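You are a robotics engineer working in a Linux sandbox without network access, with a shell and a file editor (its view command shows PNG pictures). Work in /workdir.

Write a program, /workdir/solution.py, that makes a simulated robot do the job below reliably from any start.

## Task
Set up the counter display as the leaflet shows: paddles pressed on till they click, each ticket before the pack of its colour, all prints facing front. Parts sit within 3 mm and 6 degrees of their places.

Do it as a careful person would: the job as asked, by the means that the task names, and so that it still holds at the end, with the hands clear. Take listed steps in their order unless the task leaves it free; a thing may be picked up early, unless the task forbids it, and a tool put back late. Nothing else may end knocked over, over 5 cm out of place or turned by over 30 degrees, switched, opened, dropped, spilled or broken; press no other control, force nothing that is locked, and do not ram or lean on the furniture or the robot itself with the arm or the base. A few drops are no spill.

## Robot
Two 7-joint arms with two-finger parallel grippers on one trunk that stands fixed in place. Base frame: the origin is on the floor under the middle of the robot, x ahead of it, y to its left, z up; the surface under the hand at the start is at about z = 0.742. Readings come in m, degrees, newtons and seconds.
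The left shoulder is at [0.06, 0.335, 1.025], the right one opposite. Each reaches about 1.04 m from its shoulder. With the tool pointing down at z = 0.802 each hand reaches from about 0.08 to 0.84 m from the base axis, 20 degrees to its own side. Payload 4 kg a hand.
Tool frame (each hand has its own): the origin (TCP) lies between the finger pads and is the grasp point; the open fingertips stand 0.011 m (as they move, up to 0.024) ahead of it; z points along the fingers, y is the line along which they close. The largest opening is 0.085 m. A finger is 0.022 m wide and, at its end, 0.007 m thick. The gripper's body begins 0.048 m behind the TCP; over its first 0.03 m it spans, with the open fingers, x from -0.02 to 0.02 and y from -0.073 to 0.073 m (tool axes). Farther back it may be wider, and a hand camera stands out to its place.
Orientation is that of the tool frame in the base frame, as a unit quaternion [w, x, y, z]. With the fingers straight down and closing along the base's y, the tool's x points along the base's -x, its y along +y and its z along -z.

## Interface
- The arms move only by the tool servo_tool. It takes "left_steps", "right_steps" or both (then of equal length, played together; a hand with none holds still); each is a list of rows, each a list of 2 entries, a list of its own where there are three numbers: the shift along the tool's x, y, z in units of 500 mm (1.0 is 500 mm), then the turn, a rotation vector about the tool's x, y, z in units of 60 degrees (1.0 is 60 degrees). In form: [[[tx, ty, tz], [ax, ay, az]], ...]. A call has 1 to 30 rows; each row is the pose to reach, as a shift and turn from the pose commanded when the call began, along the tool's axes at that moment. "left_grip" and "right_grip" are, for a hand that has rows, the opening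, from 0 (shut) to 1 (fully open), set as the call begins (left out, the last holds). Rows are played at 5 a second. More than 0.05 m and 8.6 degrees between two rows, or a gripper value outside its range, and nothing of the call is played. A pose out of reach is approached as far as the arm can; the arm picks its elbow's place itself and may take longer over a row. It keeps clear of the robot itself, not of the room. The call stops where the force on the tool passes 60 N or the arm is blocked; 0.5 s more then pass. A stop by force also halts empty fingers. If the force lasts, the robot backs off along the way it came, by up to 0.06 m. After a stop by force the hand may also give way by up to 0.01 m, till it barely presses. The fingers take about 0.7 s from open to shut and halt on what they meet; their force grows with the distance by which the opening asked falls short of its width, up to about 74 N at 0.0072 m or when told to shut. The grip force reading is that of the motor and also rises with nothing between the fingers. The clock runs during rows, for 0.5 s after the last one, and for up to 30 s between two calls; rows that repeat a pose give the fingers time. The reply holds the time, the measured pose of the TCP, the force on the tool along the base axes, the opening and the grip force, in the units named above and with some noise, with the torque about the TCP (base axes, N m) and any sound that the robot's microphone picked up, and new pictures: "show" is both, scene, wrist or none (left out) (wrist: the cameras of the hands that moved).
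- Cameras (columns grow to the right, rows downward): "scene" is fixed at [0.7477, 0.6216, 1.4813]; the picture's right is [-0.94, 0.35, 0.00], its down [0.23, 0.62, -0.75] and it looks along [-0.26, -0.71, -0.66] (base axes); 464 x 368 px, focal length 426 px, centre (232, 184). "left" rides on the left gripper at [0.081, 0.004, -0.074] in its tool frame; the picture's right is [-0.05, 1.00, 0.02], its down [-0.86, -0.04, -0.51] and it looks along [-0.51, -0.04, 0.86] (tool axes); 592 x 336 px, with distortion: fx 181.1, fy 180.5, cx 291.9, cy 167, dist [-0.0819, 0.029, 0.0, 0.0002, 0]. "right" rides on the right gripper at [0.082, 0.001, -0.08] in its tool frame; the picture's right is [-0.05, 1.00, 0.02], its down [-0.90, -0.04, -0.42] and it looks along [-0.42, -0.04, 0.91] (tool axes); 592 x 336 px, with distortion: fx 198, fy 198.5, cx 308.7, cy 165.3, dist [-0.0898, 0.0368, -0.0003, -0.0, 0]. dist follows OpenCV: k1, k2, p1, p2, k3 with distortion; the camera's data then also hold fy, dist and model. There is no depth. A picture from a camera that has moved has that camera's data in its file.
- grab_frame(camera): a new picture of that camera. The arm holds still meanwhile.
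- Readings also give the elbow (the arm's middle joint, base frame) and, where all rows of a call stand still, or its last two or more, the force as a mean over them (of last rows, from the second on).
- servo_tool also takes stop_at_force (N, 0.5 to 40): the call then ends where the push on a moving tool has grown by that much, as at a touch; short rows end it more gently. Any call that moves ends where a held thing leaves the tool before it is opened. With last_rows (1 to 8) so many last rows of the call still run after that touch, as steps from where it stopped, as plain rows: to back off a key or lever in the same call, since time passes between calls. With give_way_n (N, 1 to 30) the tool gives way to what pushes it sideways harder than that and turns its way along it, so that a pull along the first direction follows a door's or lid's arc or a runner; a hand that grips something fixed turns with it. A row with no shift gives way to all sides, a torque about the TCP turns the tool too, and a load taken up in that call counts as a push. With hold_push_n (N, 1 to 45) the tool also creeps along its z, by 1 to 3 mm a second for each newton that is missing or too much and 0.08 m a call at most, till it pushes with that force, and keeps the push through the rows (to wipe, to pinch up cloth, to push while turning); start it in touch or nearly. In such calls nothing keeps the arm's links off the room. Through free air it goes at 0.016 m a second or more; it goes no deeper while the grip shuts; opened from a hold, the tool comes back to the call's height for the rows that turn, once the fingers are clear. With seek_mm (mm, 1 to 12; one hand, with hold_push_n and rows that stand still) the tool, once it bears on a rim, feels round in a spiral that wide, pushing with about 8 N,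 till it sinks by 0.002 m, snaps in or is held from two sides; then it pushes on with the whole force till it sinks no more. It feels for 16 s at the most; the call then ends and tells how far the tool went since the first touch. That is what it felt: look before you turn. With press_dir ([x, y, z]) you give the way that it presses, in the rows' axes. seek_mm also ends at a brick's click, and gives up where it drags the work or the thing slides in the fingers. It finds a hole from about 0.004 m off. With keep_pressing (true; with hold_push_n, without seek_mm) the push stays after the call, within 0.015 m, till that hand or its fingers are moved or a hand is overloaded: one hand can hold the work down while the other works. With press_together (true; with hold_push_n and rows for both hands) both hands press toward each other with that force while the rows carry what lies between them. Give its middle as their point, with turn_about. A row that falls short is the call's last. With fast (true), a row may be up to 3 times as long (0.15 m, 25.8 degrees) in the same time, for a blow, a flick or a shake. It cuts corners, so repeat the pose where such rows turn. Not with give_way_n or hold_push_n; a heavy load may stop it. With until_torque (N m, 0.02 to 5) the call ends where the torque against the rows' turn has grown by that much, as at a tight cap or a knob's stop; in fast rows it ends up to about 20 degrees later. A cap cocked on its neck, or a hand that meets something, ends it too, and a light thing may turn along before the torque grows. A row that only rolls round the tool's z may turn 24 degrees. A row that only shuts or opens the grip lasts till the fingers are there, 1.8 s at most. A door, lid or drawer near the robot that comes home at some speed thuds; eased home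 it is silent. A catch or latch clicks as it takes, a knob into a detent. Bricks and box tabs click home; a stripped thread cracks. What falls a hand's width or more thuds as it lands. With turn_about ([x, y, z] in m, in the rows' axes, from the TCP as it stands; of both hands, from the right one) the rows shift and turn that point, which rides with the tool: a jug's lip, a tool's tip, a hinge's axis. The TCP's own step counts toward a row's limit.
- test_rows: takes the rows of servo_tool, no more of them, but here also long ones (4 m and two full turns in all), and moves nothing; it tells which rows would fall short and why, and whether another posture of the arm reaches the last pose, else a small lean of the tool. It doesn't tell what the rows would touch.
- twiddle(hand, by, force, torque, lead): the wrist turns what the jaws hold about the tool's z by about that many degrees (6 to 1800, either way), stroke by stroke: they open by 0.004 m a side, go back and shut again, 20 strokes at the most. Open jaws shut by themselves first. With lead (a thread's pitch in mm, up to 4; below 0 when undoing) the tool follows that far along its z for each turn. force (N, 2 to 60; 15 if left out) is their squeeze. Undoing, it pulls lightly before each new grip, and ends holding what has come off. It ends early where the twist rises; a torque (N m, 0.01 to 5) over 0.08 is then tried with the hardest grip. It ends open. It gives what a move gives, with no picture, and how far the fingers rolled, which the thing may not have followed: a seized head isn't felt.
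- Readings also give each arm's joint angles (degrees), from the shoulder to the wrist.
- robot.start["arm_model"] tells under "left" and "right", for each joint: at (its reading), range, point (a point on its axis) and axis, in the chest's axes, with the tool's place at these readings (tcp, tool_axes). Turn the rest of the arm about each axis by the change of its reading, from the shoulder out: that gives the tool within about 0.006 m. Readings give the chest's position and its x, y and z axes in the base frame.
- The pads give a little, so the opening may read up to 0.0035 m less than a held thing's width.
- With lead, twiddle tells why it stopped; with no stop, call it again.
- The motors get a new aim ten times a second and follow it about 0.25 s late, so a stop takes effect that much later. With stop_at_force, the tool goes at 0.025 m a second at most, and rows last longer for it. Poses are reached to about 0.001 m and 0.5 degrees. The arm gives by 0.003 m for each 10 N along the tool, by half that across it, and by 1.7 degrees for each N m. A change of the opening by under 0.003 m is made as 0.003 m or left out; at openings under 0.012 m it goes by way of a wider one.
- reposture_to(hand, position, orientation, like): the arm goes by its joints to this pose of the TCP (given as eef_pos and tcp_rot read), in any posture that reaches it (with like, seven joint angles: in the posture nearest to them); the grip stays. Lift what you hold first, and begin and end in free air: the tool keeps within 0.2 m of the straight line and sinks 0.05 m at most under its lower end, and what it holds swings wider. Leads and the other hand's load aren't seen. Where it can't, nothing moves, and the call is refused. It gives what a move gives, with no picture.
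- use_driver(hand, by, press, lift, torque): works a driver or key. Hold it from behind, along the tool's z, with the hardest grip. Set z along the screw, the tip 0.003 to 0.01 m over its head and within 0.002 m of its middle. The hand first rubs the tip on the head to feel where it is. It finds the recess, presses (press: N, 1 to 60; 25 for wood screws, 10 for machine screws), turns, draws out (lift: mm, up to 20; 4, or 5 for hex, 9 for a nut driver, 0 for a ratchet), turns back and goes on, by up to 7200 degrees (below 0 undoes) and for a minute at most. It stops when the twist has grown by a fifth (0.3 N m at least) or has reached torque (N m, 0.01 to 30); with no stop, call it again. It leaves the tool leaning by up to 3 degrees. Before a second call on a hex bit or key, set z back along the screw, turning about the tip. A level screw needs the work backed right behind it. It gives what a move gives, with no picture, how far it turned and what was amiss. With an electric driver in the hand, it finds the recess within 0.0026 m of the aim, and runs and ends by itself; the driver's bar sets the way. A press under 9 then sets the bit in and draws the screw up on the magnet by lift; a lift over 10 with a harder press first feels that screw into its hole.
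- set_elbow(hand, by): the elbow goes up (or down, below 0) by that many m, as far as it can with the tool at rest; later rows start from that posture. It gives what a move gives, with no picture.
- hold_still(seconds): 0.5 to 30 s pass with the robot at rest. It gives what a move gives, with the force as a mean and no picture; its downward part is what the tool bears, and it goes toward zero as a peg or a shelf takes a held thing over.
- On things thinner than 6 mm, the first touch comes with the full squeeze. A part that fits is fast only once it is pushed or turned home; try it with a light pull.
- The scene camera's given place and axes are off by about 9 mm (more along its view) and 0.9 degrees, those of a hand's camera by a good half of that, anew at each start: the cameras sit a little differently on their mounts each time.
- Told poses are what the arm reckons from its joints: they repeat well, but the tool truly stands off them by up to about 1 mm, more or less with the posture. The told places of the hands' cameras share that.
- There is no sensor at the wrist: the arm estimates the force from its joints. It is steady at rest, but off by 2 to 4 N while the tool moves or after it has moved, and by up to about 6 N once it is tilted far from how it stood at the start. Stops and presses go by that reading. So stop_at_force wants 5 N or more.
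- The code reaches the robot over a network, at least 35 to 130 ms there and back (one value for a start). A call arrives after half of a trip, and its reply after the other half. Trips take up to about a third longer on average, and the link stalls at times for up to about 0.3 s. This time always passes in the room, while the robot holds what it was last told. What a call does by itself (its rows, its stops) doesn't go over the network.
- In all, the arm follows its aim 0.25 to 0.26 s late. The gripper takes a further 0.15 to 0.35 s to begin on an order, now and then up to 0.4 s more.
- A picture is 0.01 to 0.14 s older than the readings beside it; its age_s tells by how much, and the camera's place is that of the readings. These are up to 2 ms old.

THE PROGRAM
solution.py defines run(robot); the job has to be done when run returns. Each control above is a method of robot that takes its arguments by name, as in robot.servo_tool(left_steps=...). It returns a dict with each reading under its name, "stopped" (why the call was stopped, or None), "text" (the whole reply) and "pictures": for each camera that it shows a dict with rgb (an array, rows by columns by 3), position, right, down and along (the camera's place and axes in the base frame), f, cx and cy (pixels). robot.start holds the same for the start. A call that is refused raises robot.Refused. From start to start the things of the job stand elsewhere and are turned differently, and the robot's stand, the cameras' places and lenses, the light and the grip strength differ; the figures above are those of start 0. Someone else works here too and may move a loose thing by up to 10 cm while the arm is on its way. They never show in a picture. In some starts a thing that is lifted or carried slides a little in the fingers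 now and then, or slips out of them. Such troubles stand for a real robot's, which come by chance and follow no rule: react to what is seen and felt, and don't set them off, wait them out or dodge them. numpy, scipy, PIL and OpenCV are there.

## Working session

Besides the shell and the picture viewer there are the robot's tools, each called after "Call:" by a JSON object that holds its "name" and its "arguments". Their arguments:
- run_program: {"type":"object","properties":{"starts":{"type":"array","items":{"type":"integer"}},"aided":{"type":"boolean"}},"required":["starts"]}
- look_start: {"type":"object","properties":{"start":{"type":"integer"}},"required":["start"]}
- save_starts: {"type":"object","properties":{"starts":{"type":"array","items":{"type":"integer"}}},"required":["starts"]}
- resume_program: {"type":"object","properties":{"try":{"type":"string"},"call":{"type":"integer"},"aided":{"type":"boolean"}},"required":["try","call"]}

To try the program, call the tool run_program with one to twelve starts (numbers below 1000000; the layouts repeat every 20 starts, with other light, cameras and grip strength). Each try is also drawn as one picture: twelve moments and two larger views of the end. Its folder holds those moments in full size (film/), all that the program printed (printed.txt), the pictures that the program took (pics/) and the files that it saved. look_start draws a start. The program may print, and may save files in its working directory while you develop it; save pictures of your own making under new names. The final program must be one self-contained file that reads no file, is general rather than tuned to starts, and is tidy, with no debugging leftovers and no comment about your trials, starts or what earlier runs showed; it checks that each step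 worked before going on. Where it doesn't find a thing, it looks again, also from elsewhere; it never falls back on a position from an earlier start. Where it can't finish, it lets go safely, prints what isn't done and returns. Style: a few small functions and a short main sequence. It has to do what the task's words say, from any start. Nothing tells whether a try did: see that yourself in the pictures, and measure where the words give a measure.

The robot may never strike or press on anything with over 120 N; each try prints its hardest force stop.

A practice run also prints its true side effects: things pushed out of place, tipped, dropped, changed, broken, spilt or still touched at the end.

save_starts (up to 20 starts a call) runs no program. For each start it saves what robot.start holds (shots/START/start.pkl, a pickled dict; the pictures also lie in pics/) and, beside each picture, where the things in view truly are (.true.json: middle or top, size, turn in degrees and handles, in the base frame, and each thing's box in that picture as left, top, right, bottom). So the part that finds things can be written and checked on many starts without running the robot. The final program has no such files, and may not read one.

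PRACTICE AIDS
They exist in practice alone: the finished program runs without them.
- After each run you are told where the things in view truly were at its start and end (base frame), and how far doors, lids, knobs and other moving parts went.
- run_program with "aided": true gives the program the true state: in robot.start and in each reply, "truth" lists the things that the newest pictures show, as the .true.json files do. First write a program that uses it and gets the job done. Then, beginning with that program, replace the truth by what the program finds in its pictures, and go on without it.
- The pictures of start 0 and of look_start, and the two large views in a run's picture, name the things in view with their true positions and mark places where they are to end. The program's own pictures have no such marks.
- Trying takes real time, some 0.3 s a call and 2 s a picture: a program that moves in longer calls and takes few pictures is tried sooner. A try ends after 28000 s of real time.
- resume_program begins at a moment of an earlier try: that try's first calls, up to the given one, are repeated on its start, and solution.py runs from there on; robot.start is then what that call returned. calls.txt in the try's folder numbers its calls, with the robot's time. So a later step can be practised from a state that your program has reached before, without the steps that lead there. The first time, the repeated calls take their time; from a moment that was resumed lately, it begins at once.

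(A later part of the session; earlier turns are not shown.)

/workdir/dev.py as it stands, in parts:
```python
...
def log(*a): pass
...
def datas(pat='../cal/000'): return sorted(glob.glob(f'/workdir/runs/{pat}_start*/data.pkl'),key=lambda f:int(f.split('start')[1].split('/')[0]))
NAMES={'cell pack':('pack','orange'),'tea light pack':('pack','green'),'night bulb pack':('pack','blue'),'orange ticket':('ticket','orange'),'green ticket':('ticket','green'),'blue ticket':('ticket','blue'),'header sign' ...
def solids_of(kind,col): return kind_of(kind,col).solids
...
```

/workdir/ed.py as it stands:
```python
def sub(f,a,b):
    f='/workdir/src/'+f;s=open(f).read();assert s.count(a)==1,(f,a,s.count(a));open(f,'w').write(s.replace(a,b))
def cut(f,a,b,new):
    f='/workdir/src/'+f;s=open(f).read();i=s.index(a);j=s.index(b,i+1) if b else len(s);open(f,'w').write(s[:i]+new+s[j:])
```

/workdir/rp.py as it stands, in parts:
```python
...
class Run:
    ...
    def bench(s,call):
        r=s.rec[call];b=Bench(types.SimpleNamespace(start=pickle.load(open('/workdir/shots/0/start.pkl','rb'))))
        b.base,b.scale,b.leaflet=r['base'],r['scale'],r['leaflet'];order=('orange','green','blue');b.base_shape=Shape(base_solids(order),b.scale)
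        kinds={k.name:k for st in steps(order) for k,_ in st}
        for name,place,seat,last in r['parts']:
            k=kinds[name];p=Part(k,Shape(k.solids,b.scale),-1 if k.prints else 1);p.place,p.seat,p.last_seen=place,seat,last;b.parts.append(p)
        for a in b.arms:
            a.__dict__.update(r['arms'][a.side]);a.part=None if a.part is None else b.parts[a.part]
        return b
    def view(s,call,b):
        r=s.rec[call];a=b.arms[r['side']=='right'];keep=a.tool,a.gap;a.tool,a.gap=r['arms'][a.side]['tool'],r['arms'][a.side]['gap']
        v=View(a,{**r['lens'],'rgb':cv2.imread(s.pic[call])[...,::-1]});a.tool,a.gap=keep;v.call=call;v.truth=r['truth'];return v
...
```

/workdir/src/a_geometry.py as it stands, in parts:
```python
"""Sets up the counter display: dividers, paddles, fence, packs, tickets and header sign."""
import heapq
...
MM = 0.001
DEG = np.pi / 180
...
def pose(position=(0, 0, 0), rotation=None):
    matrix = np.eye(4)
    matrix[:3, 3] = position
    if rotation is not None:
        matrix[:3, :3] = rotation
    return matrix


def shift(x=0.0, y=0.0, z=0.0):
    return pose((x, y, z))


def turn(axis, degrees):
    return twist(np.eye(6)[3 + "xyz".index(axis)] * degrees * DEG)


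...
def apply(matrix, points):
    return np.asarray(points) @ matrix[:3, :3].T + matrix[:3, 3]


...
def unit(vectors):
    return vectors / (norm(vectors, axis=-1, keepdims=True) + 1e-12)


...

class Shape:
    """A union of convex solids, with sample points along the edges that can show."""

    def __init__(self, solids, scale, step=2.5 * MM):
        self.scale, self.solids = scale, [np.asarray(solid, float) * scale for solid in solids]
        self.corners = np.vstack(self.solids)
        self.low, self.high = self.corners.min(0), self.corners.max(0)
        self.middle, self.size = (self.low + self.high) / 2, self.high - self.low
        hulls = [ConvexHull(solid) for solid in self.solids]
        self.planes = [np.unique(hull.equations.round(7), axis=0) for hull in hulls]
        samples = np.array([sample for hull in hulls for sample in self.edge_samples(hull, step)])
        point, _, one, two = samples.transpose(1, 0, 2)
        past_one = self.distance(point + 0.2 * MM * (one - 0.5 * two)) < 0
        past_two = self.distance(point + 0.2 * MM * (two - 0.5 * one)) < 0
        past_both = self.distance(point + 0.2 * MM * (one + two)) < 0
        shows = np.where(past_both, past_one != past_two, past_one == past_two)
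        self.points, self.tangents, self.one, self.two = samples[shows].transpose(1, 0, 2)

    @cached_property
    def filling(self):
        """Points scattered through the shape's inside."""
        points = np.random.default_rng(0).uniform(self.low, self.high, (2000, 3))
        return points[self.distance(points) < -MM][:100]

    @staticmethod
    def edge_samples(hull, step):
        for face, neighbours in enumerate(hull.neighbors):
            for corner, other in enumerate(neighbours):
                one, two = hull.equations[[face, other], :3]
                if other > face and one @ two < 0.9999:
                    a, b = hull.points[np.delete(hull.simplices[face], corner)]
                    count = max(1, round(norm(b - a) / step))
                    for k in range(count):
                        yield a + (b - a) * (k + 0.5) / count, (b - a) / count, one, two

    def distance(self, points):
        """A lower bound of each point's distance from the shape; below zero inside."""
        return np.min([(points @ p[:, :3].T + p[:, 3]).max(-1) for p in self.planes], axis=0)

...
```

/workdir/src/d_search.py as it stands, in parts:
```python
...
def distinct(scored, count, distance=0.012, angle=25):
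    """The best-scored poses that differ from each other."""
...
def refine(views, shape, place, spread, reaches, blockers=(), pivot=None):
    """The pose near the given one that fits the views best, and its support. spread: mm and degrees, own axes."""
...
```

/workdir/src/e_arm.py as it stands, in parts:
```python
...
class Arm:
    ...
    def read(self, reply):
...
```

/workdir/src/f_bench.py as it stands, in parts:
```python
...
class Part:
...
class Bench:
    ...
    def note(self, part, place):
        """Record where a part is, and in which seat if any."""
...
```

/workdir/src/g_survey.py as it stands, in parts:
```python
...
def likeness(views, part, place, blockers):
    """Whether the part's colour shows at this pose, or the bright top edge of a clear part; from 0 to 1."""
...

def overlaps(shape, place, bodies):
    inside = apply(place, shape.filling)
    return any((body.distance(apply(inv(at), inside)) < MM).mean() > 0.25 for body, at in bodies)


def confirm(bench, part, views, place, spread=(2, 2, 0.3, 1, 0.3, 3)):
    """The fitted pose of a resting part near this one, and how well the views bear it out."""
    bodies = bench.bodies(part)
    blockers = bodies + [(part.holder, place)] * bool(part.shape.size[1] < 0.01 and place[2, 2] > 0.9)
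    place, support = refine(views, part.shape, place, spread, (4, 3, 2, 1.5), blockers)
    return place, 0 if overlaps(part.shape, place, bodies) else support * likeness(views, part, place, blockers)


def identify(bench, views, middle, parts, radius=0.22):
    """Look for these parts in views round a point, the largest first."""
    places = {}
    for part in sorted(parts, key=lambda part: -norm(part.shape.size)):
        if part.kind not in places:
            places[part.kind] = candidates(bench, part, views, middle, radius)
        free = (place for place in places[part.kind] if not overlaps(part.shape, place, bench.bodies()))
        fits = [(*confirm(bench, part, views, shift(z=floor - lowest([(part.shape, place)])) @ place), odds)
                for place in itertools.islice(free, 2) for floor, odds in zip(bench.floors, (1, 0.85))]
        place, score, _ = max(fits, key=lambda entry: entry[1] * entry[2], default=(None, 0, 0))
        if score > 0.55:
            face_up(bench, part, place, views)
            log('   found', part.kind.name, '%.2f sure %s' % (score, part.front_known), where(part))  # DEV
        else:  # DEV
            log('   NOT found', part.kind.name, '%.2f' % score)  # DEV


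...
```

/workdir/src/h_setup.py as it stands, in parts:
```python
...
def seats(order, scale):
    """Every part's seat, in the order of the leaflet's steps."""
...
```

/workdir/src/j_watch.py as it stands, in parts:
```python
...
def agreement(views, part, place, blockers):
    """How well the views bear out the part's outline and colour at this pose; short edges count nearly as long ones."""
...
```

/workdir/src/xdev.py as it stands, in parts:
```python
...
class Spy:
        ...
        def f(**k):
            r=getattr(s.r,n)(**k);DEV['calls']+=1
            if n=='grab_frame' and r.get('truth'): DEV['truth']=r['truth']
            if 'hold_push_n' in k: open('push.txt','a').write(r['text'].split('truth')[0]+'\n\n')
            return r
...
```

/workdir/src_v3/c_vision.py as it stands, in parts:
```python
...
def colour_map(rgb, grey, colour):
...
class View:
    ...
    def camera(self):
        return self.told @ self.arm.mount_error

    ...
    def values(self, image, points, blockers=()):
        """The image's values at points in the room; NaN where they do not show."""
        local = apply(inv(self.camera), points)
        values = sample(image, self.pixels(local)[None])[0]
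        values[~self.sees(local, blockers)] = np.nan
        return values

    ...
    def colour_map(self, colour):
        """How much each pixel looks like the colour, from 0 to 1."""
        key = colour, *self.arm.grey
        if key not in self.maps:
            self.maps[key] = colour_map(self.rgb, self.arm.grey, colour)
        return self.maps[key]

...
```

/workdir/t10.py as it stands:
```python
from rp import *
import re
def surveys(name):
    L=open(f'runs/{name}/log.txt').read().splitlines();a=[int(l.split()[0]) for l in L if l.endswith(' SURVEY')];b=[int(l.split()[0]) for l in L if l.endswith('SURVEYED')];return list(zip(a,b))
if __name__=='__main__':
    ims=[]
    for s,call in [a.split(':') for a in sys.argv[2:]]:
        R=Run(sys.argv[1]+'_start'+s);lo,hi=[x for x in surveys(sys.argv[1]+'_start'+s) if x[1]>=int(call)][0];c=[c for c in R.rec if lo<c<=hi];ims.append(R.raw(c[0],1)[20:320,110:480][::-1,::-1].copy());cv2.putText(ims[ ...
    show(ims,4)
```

View /workdir/pics/m.png

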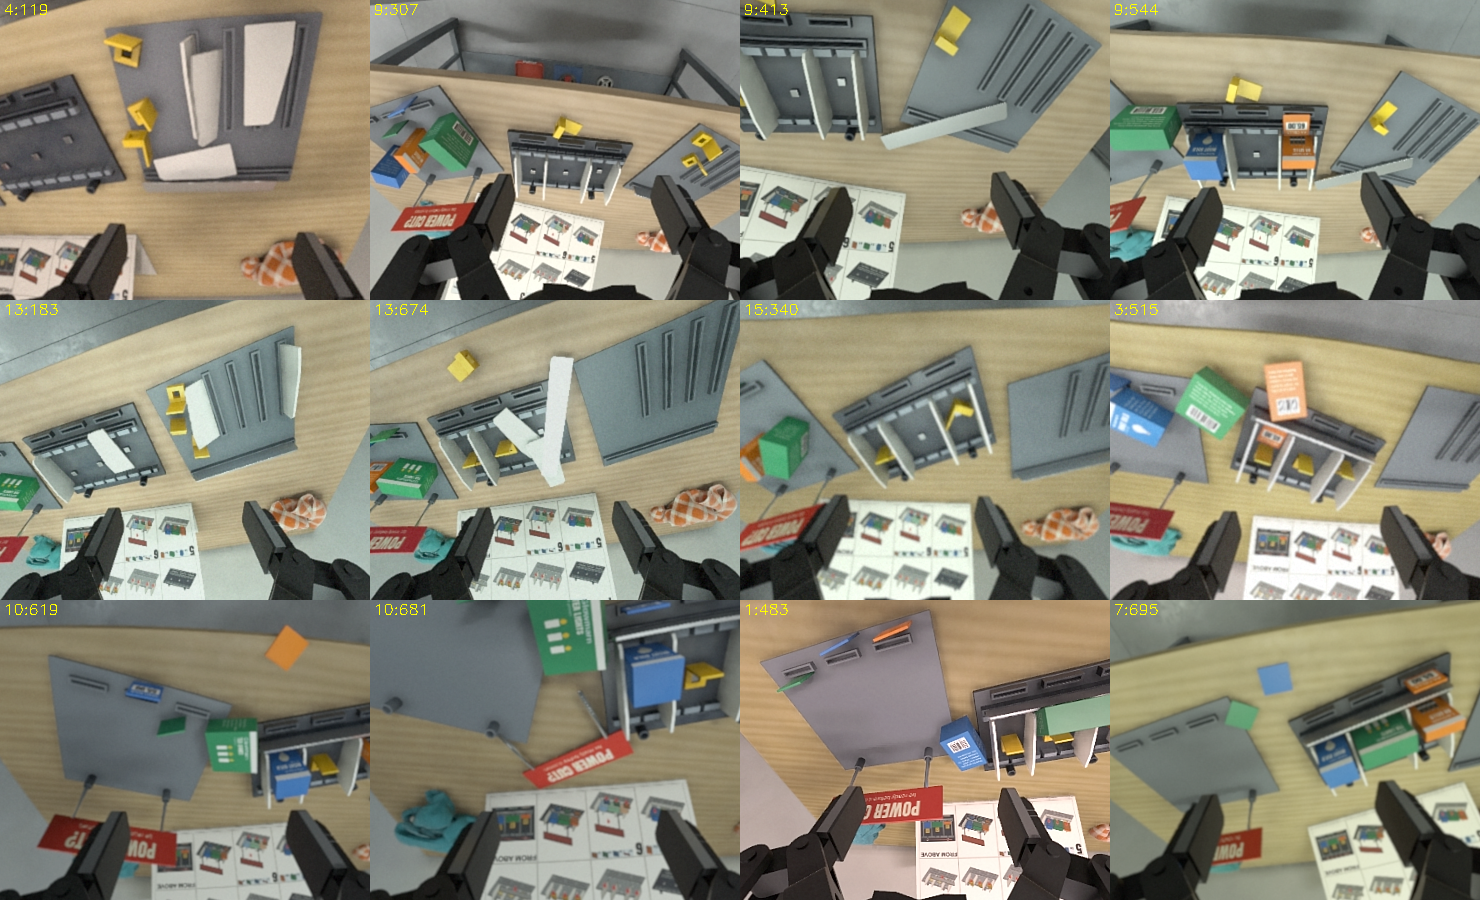

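```bash
cd /workdir
cat > src/g_tumbled.py <<'E'


# ---------------------------------------------------------------- finding parts that have fallen

DIRECTIONS = 16


class Sketch:
    """The straight edges of a view beside which a colour shows, for rating very many poses quickly."""

    def __init__(self, view, colour):
        lens = view.lens
        matrix = np.array([[lens["f"], 0, lens["cx"]], [0, lens.get("fy", lens["f"]), lens["cy"]], [0, 0, 1]])
        image = cv2.undistort(np.dstack([view.rgb, view.colour_map(colour)]), matrix, np.array(lens["dist"], float))
        self.eye, self.projection, self.shade = view.camera[:3, 3], matrix @ inv(view.camera)[:3], image[..., 3]
        finder = cv2.createLineSegmentDetector(cv2.LSD_REFINE_STD, 1.0)
        found = [finder.detect(np.uint8(image[..., channel]))[0] for channel in (0, 2)]
        lines = np.vstack([lines for lines in found if lines is not None] + [np.zeros((0, 1, 4))]).reshape(-1, 2, 2)
        beside = lookup(cv2.dilate(self.shade, np.ones((5, 5)))[None], 0, lines.mean(1)) > 0.5
        self.lines = lines[beside & (norm(lines[:, 1] - lines[:, 0], axis=1) > 5)]
        blank = np.ones((DIRECTIONS, *self.shade.shape), np.uint8)
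        for (a, b), side in itertools.product(self.lines, (-1, 0, 1)):
            cv2.line(blank[(direction(b - a) + side) % DIRECTIONS], np.int32(a + 0.5), np.int32(b + 0.5), 0)
        self.nearness = np.array([1 / (1 + cv2.distanceTransform(one, cv2.DIST_L2, 3) ** 2 / 5) for one in blank])

    def pixels(self, points):
        projected = apply(self.projection, points)
        return projected[..., :2] / np.maximum(projected[..., 2:], 0.01)

    def follows(self, ends):
        """How well lines in the room follow the sketch's, and their lengths in pixels."""
        a, b = np.moveaxis(self.pixels(ends), -2, 0)
        layer = direction(b - a)
        return sum(lookup(self.nearness, layer, a + (b - a) * k / 8) for k in (1, 3, 5, 7)) / 4, norm(b - a, axis=-1)

    def rates(self, shape, places):
        """How well the shape matches the sketch at each of a stack of poses."""
        def placed(points):
            return np.tensordot(places[:, :3, :3], points, (2, 1)).transpose(0, 2, 1) + places[:, None, :3, 3]

        ends, faces = shape.long_edges
        eyes = np.einsum("nij,ni->nj", places[:, :3, :3], self.eye - places[:, :3, 3])
        shows = (np.tensordot(eyes, faces, (1, 2)) > (faces * ends[:, :1]).sum(2)).any(2)
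        good, length = self.follows(placed(ends.reshape(-1, 3)).reshape(len(places), -1, 2, 3))
        weight = shows * np.sqrt(length)
        coloured = lookup(self.shade[None], 0, self.pixels(placed(shape.filling[:12]))) > 0.4
        return (good * weight).sum(1) / (weight.sum(1) + 1) * (0.5 + coloured.mean(1))


def direction(steps):
    return np.int32(np.arctan2(steps[..., 1], steps[..., 0]) / np.pi * DIRECTIONS + DIRECTIONS) % DIRECTIONS


def lookup(layers, layer, pixels):
    column, row = (np.clip(pixels[..., k] + 0.5, 0, layers.shape[2 - k] - 1).astype(int) for k in (0, 1))
    return layers[layer, row, column]


def lines_in_room(sketches, middle, table, shortest):
    """The sketches' lines, each raised to the heights at which the other sketches bear it out best."""
    heights = np.array(list(itertools.product(table + np.arange(0, 0.17, 0.004), repeat=2)))[..., None]
    found = []
    for sketch in sketches:
        for line in sketch.lines:
            rays = np.c_[line, (1, 1)] @ inv(sketch.projection[:, :3]).T
            ends = sketch.eye + rays * (heights - sketch.eye[2]) / np.minimum(rays[:, 2:], -1e-3)
            length = norm(ends[:, 1] - ends[:, 0], axis=1)
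            ends = ends[(length > shortest) & (norm(ends.mean(1) - middle, axis=1) < 0.28)]
            if len(ends) and length[0] > 0.6 * shortest:
                score = sum(other.follows(ends)[0] for other in sketches if other is not sketch) + np.zeros(len(ends))
                found.append((score.max() * length[0] ** 0.2, ends[score.argmax()]))
    return [ends for _, ends in sorted(found, key=lambda entry: -entry[0])]


def along(ends):
    """A pose at a line's first end whose x runs along it."""
    x = unit(ends[1] - ends[0])
    y = unit(np.cross(x, (0.36, 0.48, 0.8)))
    return pose(ends[0], np.column_stack([x, y, np.cross(x, y)]))


def tumbled_candidates(bench, part, views, middle):
    """Poses, turned any way, at which the views may show such a part, the likeliest first."""
    shape, bodies, sketches = part.shape, bench.bodies(part), [Sketch(view, part.kind.colour) for view in views]
    lines = lines_in_room(sketches, middle, bench.table, 0.22 * shape.size.max())
    lines = [ends for ends in lines if not overlaps(np.linspace(*ends, 8), bodies, 2.5 * MM, 0.7)][:60]
    rolls = np.array([turn("x", roll) for roll in range(0, 360, 12)])
    edges = [(norm(ends[1] - ends[0]), rolls @ inv(along(ends[::way]))) for ends in shape.long_edges[0] for way in (1, -1)]
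    scored = []
    for ends in lines:
        places = np.concatenate([along(ends[::way]) @ rolled for way in (1, -1) for length, rolled in edges
                                 if length > min(0.8 * norm(ends[1] - ends[0]), 0.9 * shape.size.max())])
        places = places[(places[:, 2, :3] @ shape.corners.T).min(1) + places[:, 2, 3] > bench.table - 0.007]
        if len(places):
            scores = sum(sketch.rates(shape, places) for sketch in sketches)
            scored += [(scores[k], places[k] @ shift(*shape.middle)) for k in np.argsort(-scores)[:12]]
    polished = [polish(sketches, shape, place @ shift(*-shape.middle)) for place in distinct(scored, 60)]
    return distinct([entry for entry in polished if not overlaps(apply(entry[1], shape.filling), bodies)], 12, 0.004, 8)


def polish(sketches, shape, place):
    """The best-rated pose that a shrinking random search finds near this one: (score, pose)."""
    chance = np.random.default_rng(0)
    for size in (4, 3, 2, 1.5, 1):
        steps = chance.normal(0, size * MM, (100, 6)) * (np.arange(100) > 0)[:, None]
        moves = np.tile(np.eye(4), (100, 1, 1))
        moves[:, :3, :3] = Rotation.from_rotvec(steps[:, 3:] * 2 / np.sqrt(shape.size @ shape.size - shape.size ** 2)).as_matrix()
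        moves[:, :3, 3] = steps[:, :3] + shape.middle
        places = place @ moves @ shift(*-shape.middle)
        scores = sum(sketch.rates(shape, places) for sketch in sketches)
        place = places[scores.argmax()]
    return scores.max(), place
E
python - <<'E'
from ed import *
cut('a_geometry.py','        samples = np.array([sample for hull','        point, _, one, two','''        self.edges = np.array([edge for hull in hulls for edge in hull_edges(hull)])
        counts = np.maximum(1, (norm(self.edges[:, 1] - self.edges[:, 0], axis=1) / step).round().astype(int))
        samples = np.array([(a + (b - a) * (k + 0.5) / count, (b - a) / count, one, two)
                            for (a, b, one, two), count in zip(self.edges, counts) for k in range(count)])
''')
cut('a_geometry.py','    @staticmethod\n    def edge_samples','    def distance','''    @cached_property
    def long_edges(self):
        """The ends of the longer sharp edges, and the normals of the faces that meet there."""
        a, b, one, two = self.edges.transpose(1, 0, 2)
        edges = self.edges[(norm(b - a, axis=1) > 0.02) & ((one * two).sum(1) < 0.8)]
        return edges[:, :2], edges[:, 2:]

''')
sub('a_geometry.py','class Shape:','''def hull_edges(hull):
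    """Each edge's two ends and the normals of its two faces."""
    for face, neighbours in enumerate(hull.neighbors):
        for corner, other in enumerate(neighbours):
            one, two = hull.equations[[face, other], :3]
            if other > face and one @ two < 0.9999:
                yield *hull.points[np.delete(hull.simplices[face], corner)], one, two


class Shape:''')
cut('g_survey.py','def overlaps','def confirm','''def overlaps(points, bodies, within=MM, share=0.25):
    return any((body.distance(apply(inv(at), points)) < within).mean() > share for body, at in bodies)


''')
sub('g_survey.py','0 if overlaps(part.shape, place, bodies) else','0 if overlaps(apply(place, part.shape.filling), bodies) else')
sub('g_survey.py','if not overlaps(part.shape, place, bench.bodies()))','if not overlaps(apply(place, part.shape.filling), bench.bodies()))')
s=open('rp.py').read()
s=s.replace("kinds={k.name:k for st in steps(order) for k,_ in st}","b.seats=seats(order,b.scale);kinds={x.kind.name:x.kind for x in b.seats};b.kinds=kinds;shapes={k:Shape(k.solids,b.scale) for k in kinds.values()};b.shapes=shapes").replace("p=Part(k,Shape(k.solids,b.scale),-1 if k.prints else 1);p.place,p.seat,p.last_seen=place,seat,last;","p=Part(k,shapes[k],-1 if k.prints else 1);b.note(p,place);p.last_seen=last;p.front_known=True;")
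open('rp.py','w').write(s)
E
cat dev.py | head -20 | cut -c1-200
cat > t11.py <<'E'
"""fallen-part finder on recorded surveys; python t11.py RUN... -> /tmp/t11/*.png"""
from t10 import *
import time
TN={'orange pack':'cell pack','green pack':'tea light pack','blue pack':'night bulb pack','fence':'front fence','sign':'header sign'}
os.makedirs('/tmp/t11',exist_ok=True)
def crop(v,sh,P,txt,n=60,z=2):
    rel=inv(v.camera)@P;c=v.pixels(apply(rel,sh.middle));n=max(n,int(sh.size.max()*400));z=120/n
    im=cv2.warpAffine(np.uint8(v.lens['rgb'][...,::-1]),np.array([[z,0,120-z*c[0]],[0,z,120-z*c[1]]]),(240,240),flags=cv2.INTER_CUBIC)
    for q in v.pixels(apply(rel,sh.points[v.edges(sh,rel,())]))[::2]: cv2.circle(im,np.int32((q-c)*z+120.5),0,(255,0,255),-1)
    cv2.putText(im,txt,(2,12),0,.42,(0,255,255),1);return im
def cases(name):
    R=Run(name);L=open(f'runs/{name}/log.txt').read().splitlines()
    for lo,hi in surveys(name):
        c=[c for c in R.rec if lo<c<=hi];lost=[l.split('ABANDON ')[1] for l in L if l.startswith(f'{hi} ABANDON')]+[' '.join(l.split(' sure')[0].split()[2:-1]) for l in L if l.startswith(f'{hi} found')]
        if c and lost: yield R,c,hi,lost
if __name__=='__main__':
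  for name in sys.argv[1:]:
    known=[]
    for R,c,hi,lost in cases(name):
        b=R.bench(c[-1]);V=[R.view(k,b) for k in c];T=[t for v in V for t in v.truth if 'centre' in t];mid=np.r_[np.mean([v.camera[:2,3] for v in V],0),b.table+.03]
        for p in b.parts:
            if p.place is not None and not p.seat and p.kind.name in lost and norm(p.place[:3,3]-mid)<.25 and confirm(b,p,V,p.place)[1]<.35: p.place=None
        b.parts=[p for p in b.parts if p.place is not None]+known
        for nm in lost:
            k=b.kinds[nm];p=Part(k,b.shapes[k],1);t=time.time();C=tumbled_candidates(b,p,V,mid);t1=time.time();B=b.bodies()
            F=[refine(V,p.shape,P,(3,3,3,5,5,5),(3,3,2,1.5),B) for P in C];F=[(agreement(V,p,P,B),s,likeness(V,p,P,B),i,P) for i,(P,s) in enumerate(F)]
            if not F: print(name[9:],hi,nm,'none');continue
            a,s,l,i,P=max(F,key=lambda f:f[0]);m=apply(P,p.shape.middle);tt=min([x for x in T if x['name']==TN.get(nm,nm)],key=lambda x:norm(m-x['centre']),default=None)
            alt=max([f[0] for f in F if norm(apply(f[4],p.shape.middle)-m)>.008],default=0)
            print(name[9:],hi,nm,'ag %.2f sup %.2f like %.2f #%d alt %.2f'%(a,s,l,i,alt),'err %.1f tilt %s/%.0f'%(norm(m-tt['centre'])*1000,tt['tilt'],np.arccos(P[2,2])/DEG) if tt else 'NOTRUTH','%.0f+%.0fs'%(t1-t,time.time()-t1),flush=True)
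            cv2.imwrite(f'/tmp/t11/{name[9:]}_{hi}_{len(known)}.png',crop(V[0],p.shape,P,f'{name[9:]}:{hi} {nm} {a:.2f}'))
            if a>.4: p.place=P;known.append(p);b.parts.append(p)
E
export OMP_NUM_THREADS=1; (python t11.py 015_start7 015_start10 015_start1 015_start3 > /tmp/a.txt 2>&1 &) ; python t11.py 015_start4 015_start9 015_start13 015_start15 > /tmp/b.txt 2>&1; sleep 15; cat /tmp/a.txt /tmp/b.txt
```

```text
import glob,pickle,types,sys,time
exec(''.join(open(f).read() for f in sorted(glob.glob('/workdir/src/[a-w]_*.py'))))
np.set_printoptions(precision=2,suppress=True,linewidth=170)
class FA:
    def __init__(s,side): s.side=side;s.mount_error=np.eye(4)
def loadv(run,names,arms):
    out=[]
    for n in names:
        r=pickle.load(open(f'/workdir/runs/{run}/{n}.pkl','rb'));side,p=list(r['pictures'].items())[0]
        a=arms.setdefault(side,FA(side))
        a.tool=pose(r[side+'_eef_pos'],Rotation.from_quat(r[side+'_tcp_rot'],scalar_first=True).as_matrix());a.gap=r[side+'_finger_gap']
        v=View(a,p);v.name=n;v.reply=r;out.append(v)
    return out
def overlay(view,items,z=3,crop=True,size=None,pad=12):
    """items: (shape, relative)"""
    px=[view.pixels(apply(rel,sh.points[view.edges(sh,rel,[])])) for sh,rel in items]
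    al=np.vstack(px) if px else np.zeros((0,2));im=(255*(np.asarray(view.lens['rgb'])[...,::-1]/255)**.75).astype('u1')
    lo=np.array([0,0]);hi=np.array(im.shape[1::-1])
    if crop and len(al): lo=np.maximum(al.min(0)-pad,0).astype(int);hi=np.minimum(al.max(0)+pad,hi).astype(int)
    if size: z=min(size[0]/(hi-lo)[0],size[1]/(hi-lo)[1])
<string>:980: RuntimeWarning: overflow encountered in square
7 98 sign ag 0.51 sup 0.70 like 1.00 #7 alt 0.43 err 0.8 tilt 2/2 2+1s
7 364 paddle ag 0.60 sup 0.82 like 1.00 #2 alt 0.31 err 0.9 tilt 90/90 3+1s
7 602 blue pack ag 0.79 sup 0.79 like 1.00 #4 alt 0.00 err 1.6 tilt 0/1 3+1s
7 667 green ticket ag 0.66 sup 0.73 like 1.00 #0 alt 0.00 err 1.2 tilt 98/84 2+1s
7 695 blue ticket ag 0.94 sup 0.89 like 1.00 #1 alt 0.44 err 2.2 tilt 90/90 2+1s
10 520 green pack ag 0.57 sup 0.91 like 1.00 #7 alt 0.43 err 1.2 tilt 76/75 3+1s
10 559 blue pack ag 0.84 sup 0.79 like 1.00 #6 alt 0.00 err 0.6 tilt 0/0 3+1s
10 588 orange ticket ag 0.88 sup 0.83 like 1.00 #1 alt 0.32 err 0.7 tilt 90/88 2+1s
10 619 green ticket ag 0.59 sup 0.75 like 1.00 #0 alt 0.33 err 0.9 tilt 90/90 2+1s
10 681 sign ag 0.57 sup 0.68 like 1.00 #1 alt 0.42 err 93.0 tilt 93/86 2+1s
1 451 green pack ag 0.89 sup 0.86 like 1.00 #2 alt 0.00 err 1.3 tilt 39/142 3+1s
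1 483 blue pack ag 0.92 sup 0.93 like 1.00 #5 alt 0.47 err 0.6 tilt 89/91 3+1s
1 599 blue ticket ag 0.92 sup 0.81 like 1.00 #1 alt 0.69 err 0.7 tilt 81/100 2+1s
1 628 sign ag 0.65 sup 0.90 like 1.00 #7 alt 0.48 err 0.8 tilt 0/0 2+1s
3 430 orange pack ag 0.70 sup 0.82 like 1.00 #0 alt 0.00 err 0.8 tilt 109/71 2+1s
3 457 green pack ag 0.76 sup 0.90 like 1.00 #6 alt 0.36 err 1.3 tilt 89/91 2+1s
3 486 blue pack ag 0.72 sup 0.89 like 1.00 #1 alt 0.37 err 0.4 tilt 83/97 3+1s
3 515 orange ticket ag 0.58 sup 0.76 like 0.00 #1 alt 0.26 err 80.3 tilt 90/110 2+1s
3 546 green ticket ag 0.72 sup 0.63 like 1.00 #8 alt 0.55 err 237.4 tilt 1/92 2+1s
3 830 blue ticket ag 0.68 sup 0.84 like 1.00 #5 alt 0.57 err 1.9 tilt 0/90 2+1s
3 862 blue ticket ag 0.54 sup 0.56 like 1.00 #0 alt 0.40 err 784.5 tilt 90/10 2+0s
3 890 sign ag 0.55 sup 0.77 like 1.00 #0 alt 0.37 err 0.7 tilt 4/4 2+1s
<string>:980: RuntimeWarning: overflow encountered in square
4 119 divider ag 0.99 sup 0.97 like 1.00 #0 alt 0.98 err 0.8 tilt 79/79 2+1s
4 119 divider ag 0.98 sup 0.90 like 1.00 #0 alt 0.80 err 0.7 tilt 90/89 2+1s
4 119 divider ag 0.69 sup 0.61 like 1.00 #1 alt 0.65 err 7.8 tilt 37/39 2+1s
4 119 fence ag 0.59 sup 0.66 like 1.00 #2 alt 0.44 err 0.8 tilt 107/74 2+1s
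4 119 divider ag 0.68 sup 0.71 like 0.65 #7 alt 0.62 err 10.3 tilt 9/154 2+1s
4 147 divider ag 0.58 sup 0.71 like 0.60 #2 alt 0.56 err 12.0 tilt 0/9 2+1s
4 175 divider ag 0.76 sup 0.82 like 1.00 #10 alt 0.73 err 6.2 tilt 0/167 2+1s
4 203 divider ag 0.84 sup 0.74 like 1.00 #2 alt 0.71 err 1.8 tilt 90/93 2+1s
4 231 divider ag 0.71 sup 0.75 like 0.92 #0 alt 0.66 err 9.0 tilt 9/156 2+1s
9 249 paddle ag 0.78 sup 0.81 like 1.00 #1 alt 0.41 err 1.9 tilt 90/90 3+1s
9 307 paddle ag 0.73 sup 0.80 like 1.00 #0 alt 0.48 err 0.4 tilt 90/90 3+1s
9 337 paddle ag 0.70 sup 0.76 like 1.00 #0 alt 0.42 err 1.3 tilt 90/90 3+1s
9 413 fence ag 0.97 sup 0.91 like 1.00 #2 alt 0.57 err 1.9 tilt 90/91 2+1s
9 479 green pack ag 0.84 sup 0.94 like 1.00 #10 alt 0.00 err 1.1 tilt 6/174 3+1s
9 544 orange ticket ag 0.89 sup 0.84 like 1.00 #1 alt 0.57 err 1.5 tilt 86/86 2+1s
9 579 green ticket ag 0.71 sup 0.82 like 1.00 #1 alt 0.46 err 0.1 tilt 0/179 2+0s
13 152 divider ag 0.89 sup 0.76 like 1.00 #3 alt 0.54 err 1.2 tilt 90/91 3+1s
13 183 divider ag 0.92 sup 0.85 like 1.00 #0 alt 0.00 err 0.8 tilt 63/64 3+1s
13 249 paddle ag 0.72 sup 0.83 like 1.00 #3 alt 0.40 err 0.9 tilt 90/90 3+1s
13 559 paddle ag 0.74 sup 0.79 like 1.00 #0 alt 0.42 err 1.3 tilt 0/1 3+1s
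13 592 paddle ag 0.75 sup 0.86 like 1.00 #0 alt 0.48 err 0.3 tilt 90/90 3+1s
13 644 paddle ag 0.53 sup 0.52 like 1.00 #3 alt 0.36 err 3.5 tilt 90/97 3+1s
13 674 fence ag 0.83 sup 0.88 like 0.99 #4 alt 0.60 err 1.1 tilt 92/93 2+1s
13 838 orange pack ag 0.80 sup 0.77 like 1.00 #4 alt 0.45 err 1.4 tilt 0/0 2+1s
13 1014 orange pack ag 0.18 sup 0.34 like 1.00 #0 alt 0.00 err 25.0 tilt 0/35 2+0s
13 1181 orange pack none
13 1211 orange pack ag 0.87 sup 0.89 like 1.00 #7 alt 0.00 err 1.3 tilt 90/90 2+1s
13 1383 green pack ag 0.78 sup 0.83 like 1.00 #3 alt 0.00 err 1.0 tilt 90/90 3+1s
13 1641 green pack ag 0.68 sup 0.67 like 1.00 #3 alt 0.38 err 2.6 tilt 98/97 3+1s
13 1670 blue pack ag 0.80 sup 0.83 like 1.00 #1 alt 0.29 err 1.5 tilt 90/89 3+1s
13 1731 green ticket ag 0.72 sup 0.73 like 1.00 #1 alt 0.00 err 1.9 tilt 90/90 2+0s
15 203 divider ag 0.69 sup 0.71 like 1.00 #10 alt 0.63 err 7.9 tilt 0/167 2+1s
15 323 paddle ag 0.40 sup 0.45 like 1.00 #0 alt 0.38 err 7.4 tilt 0/126 3+0s
15 351 paddle ag 0.54 sup 0.53 like 1.00 #8 alt 0.45 err 5.8 tilt 90/110 3+1s
```

```bash
cd /workdir && wc -l src/*.py && cat mk.sh
```

```text
  160 src/a_geometry.py
  102 src/b_models.py
  140 src/c_vision.py
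  105 src/d_search.py
  156 src/e_arm.py
  163 src/f_bench.py
  130 src/g_survey.py
  112 src/g_tumbled.py
  124 src/h_setup.py
  191 src/i_plan.py
   90 src/j_watch.py
  214 src/k_handle.py
   31 src/xdev.py
 1718 total
#!/bin/sh
cd /workdir; cat src/[a-w]_*.py src/xdev.py $1 > solution.py; python -c "import solution"
```

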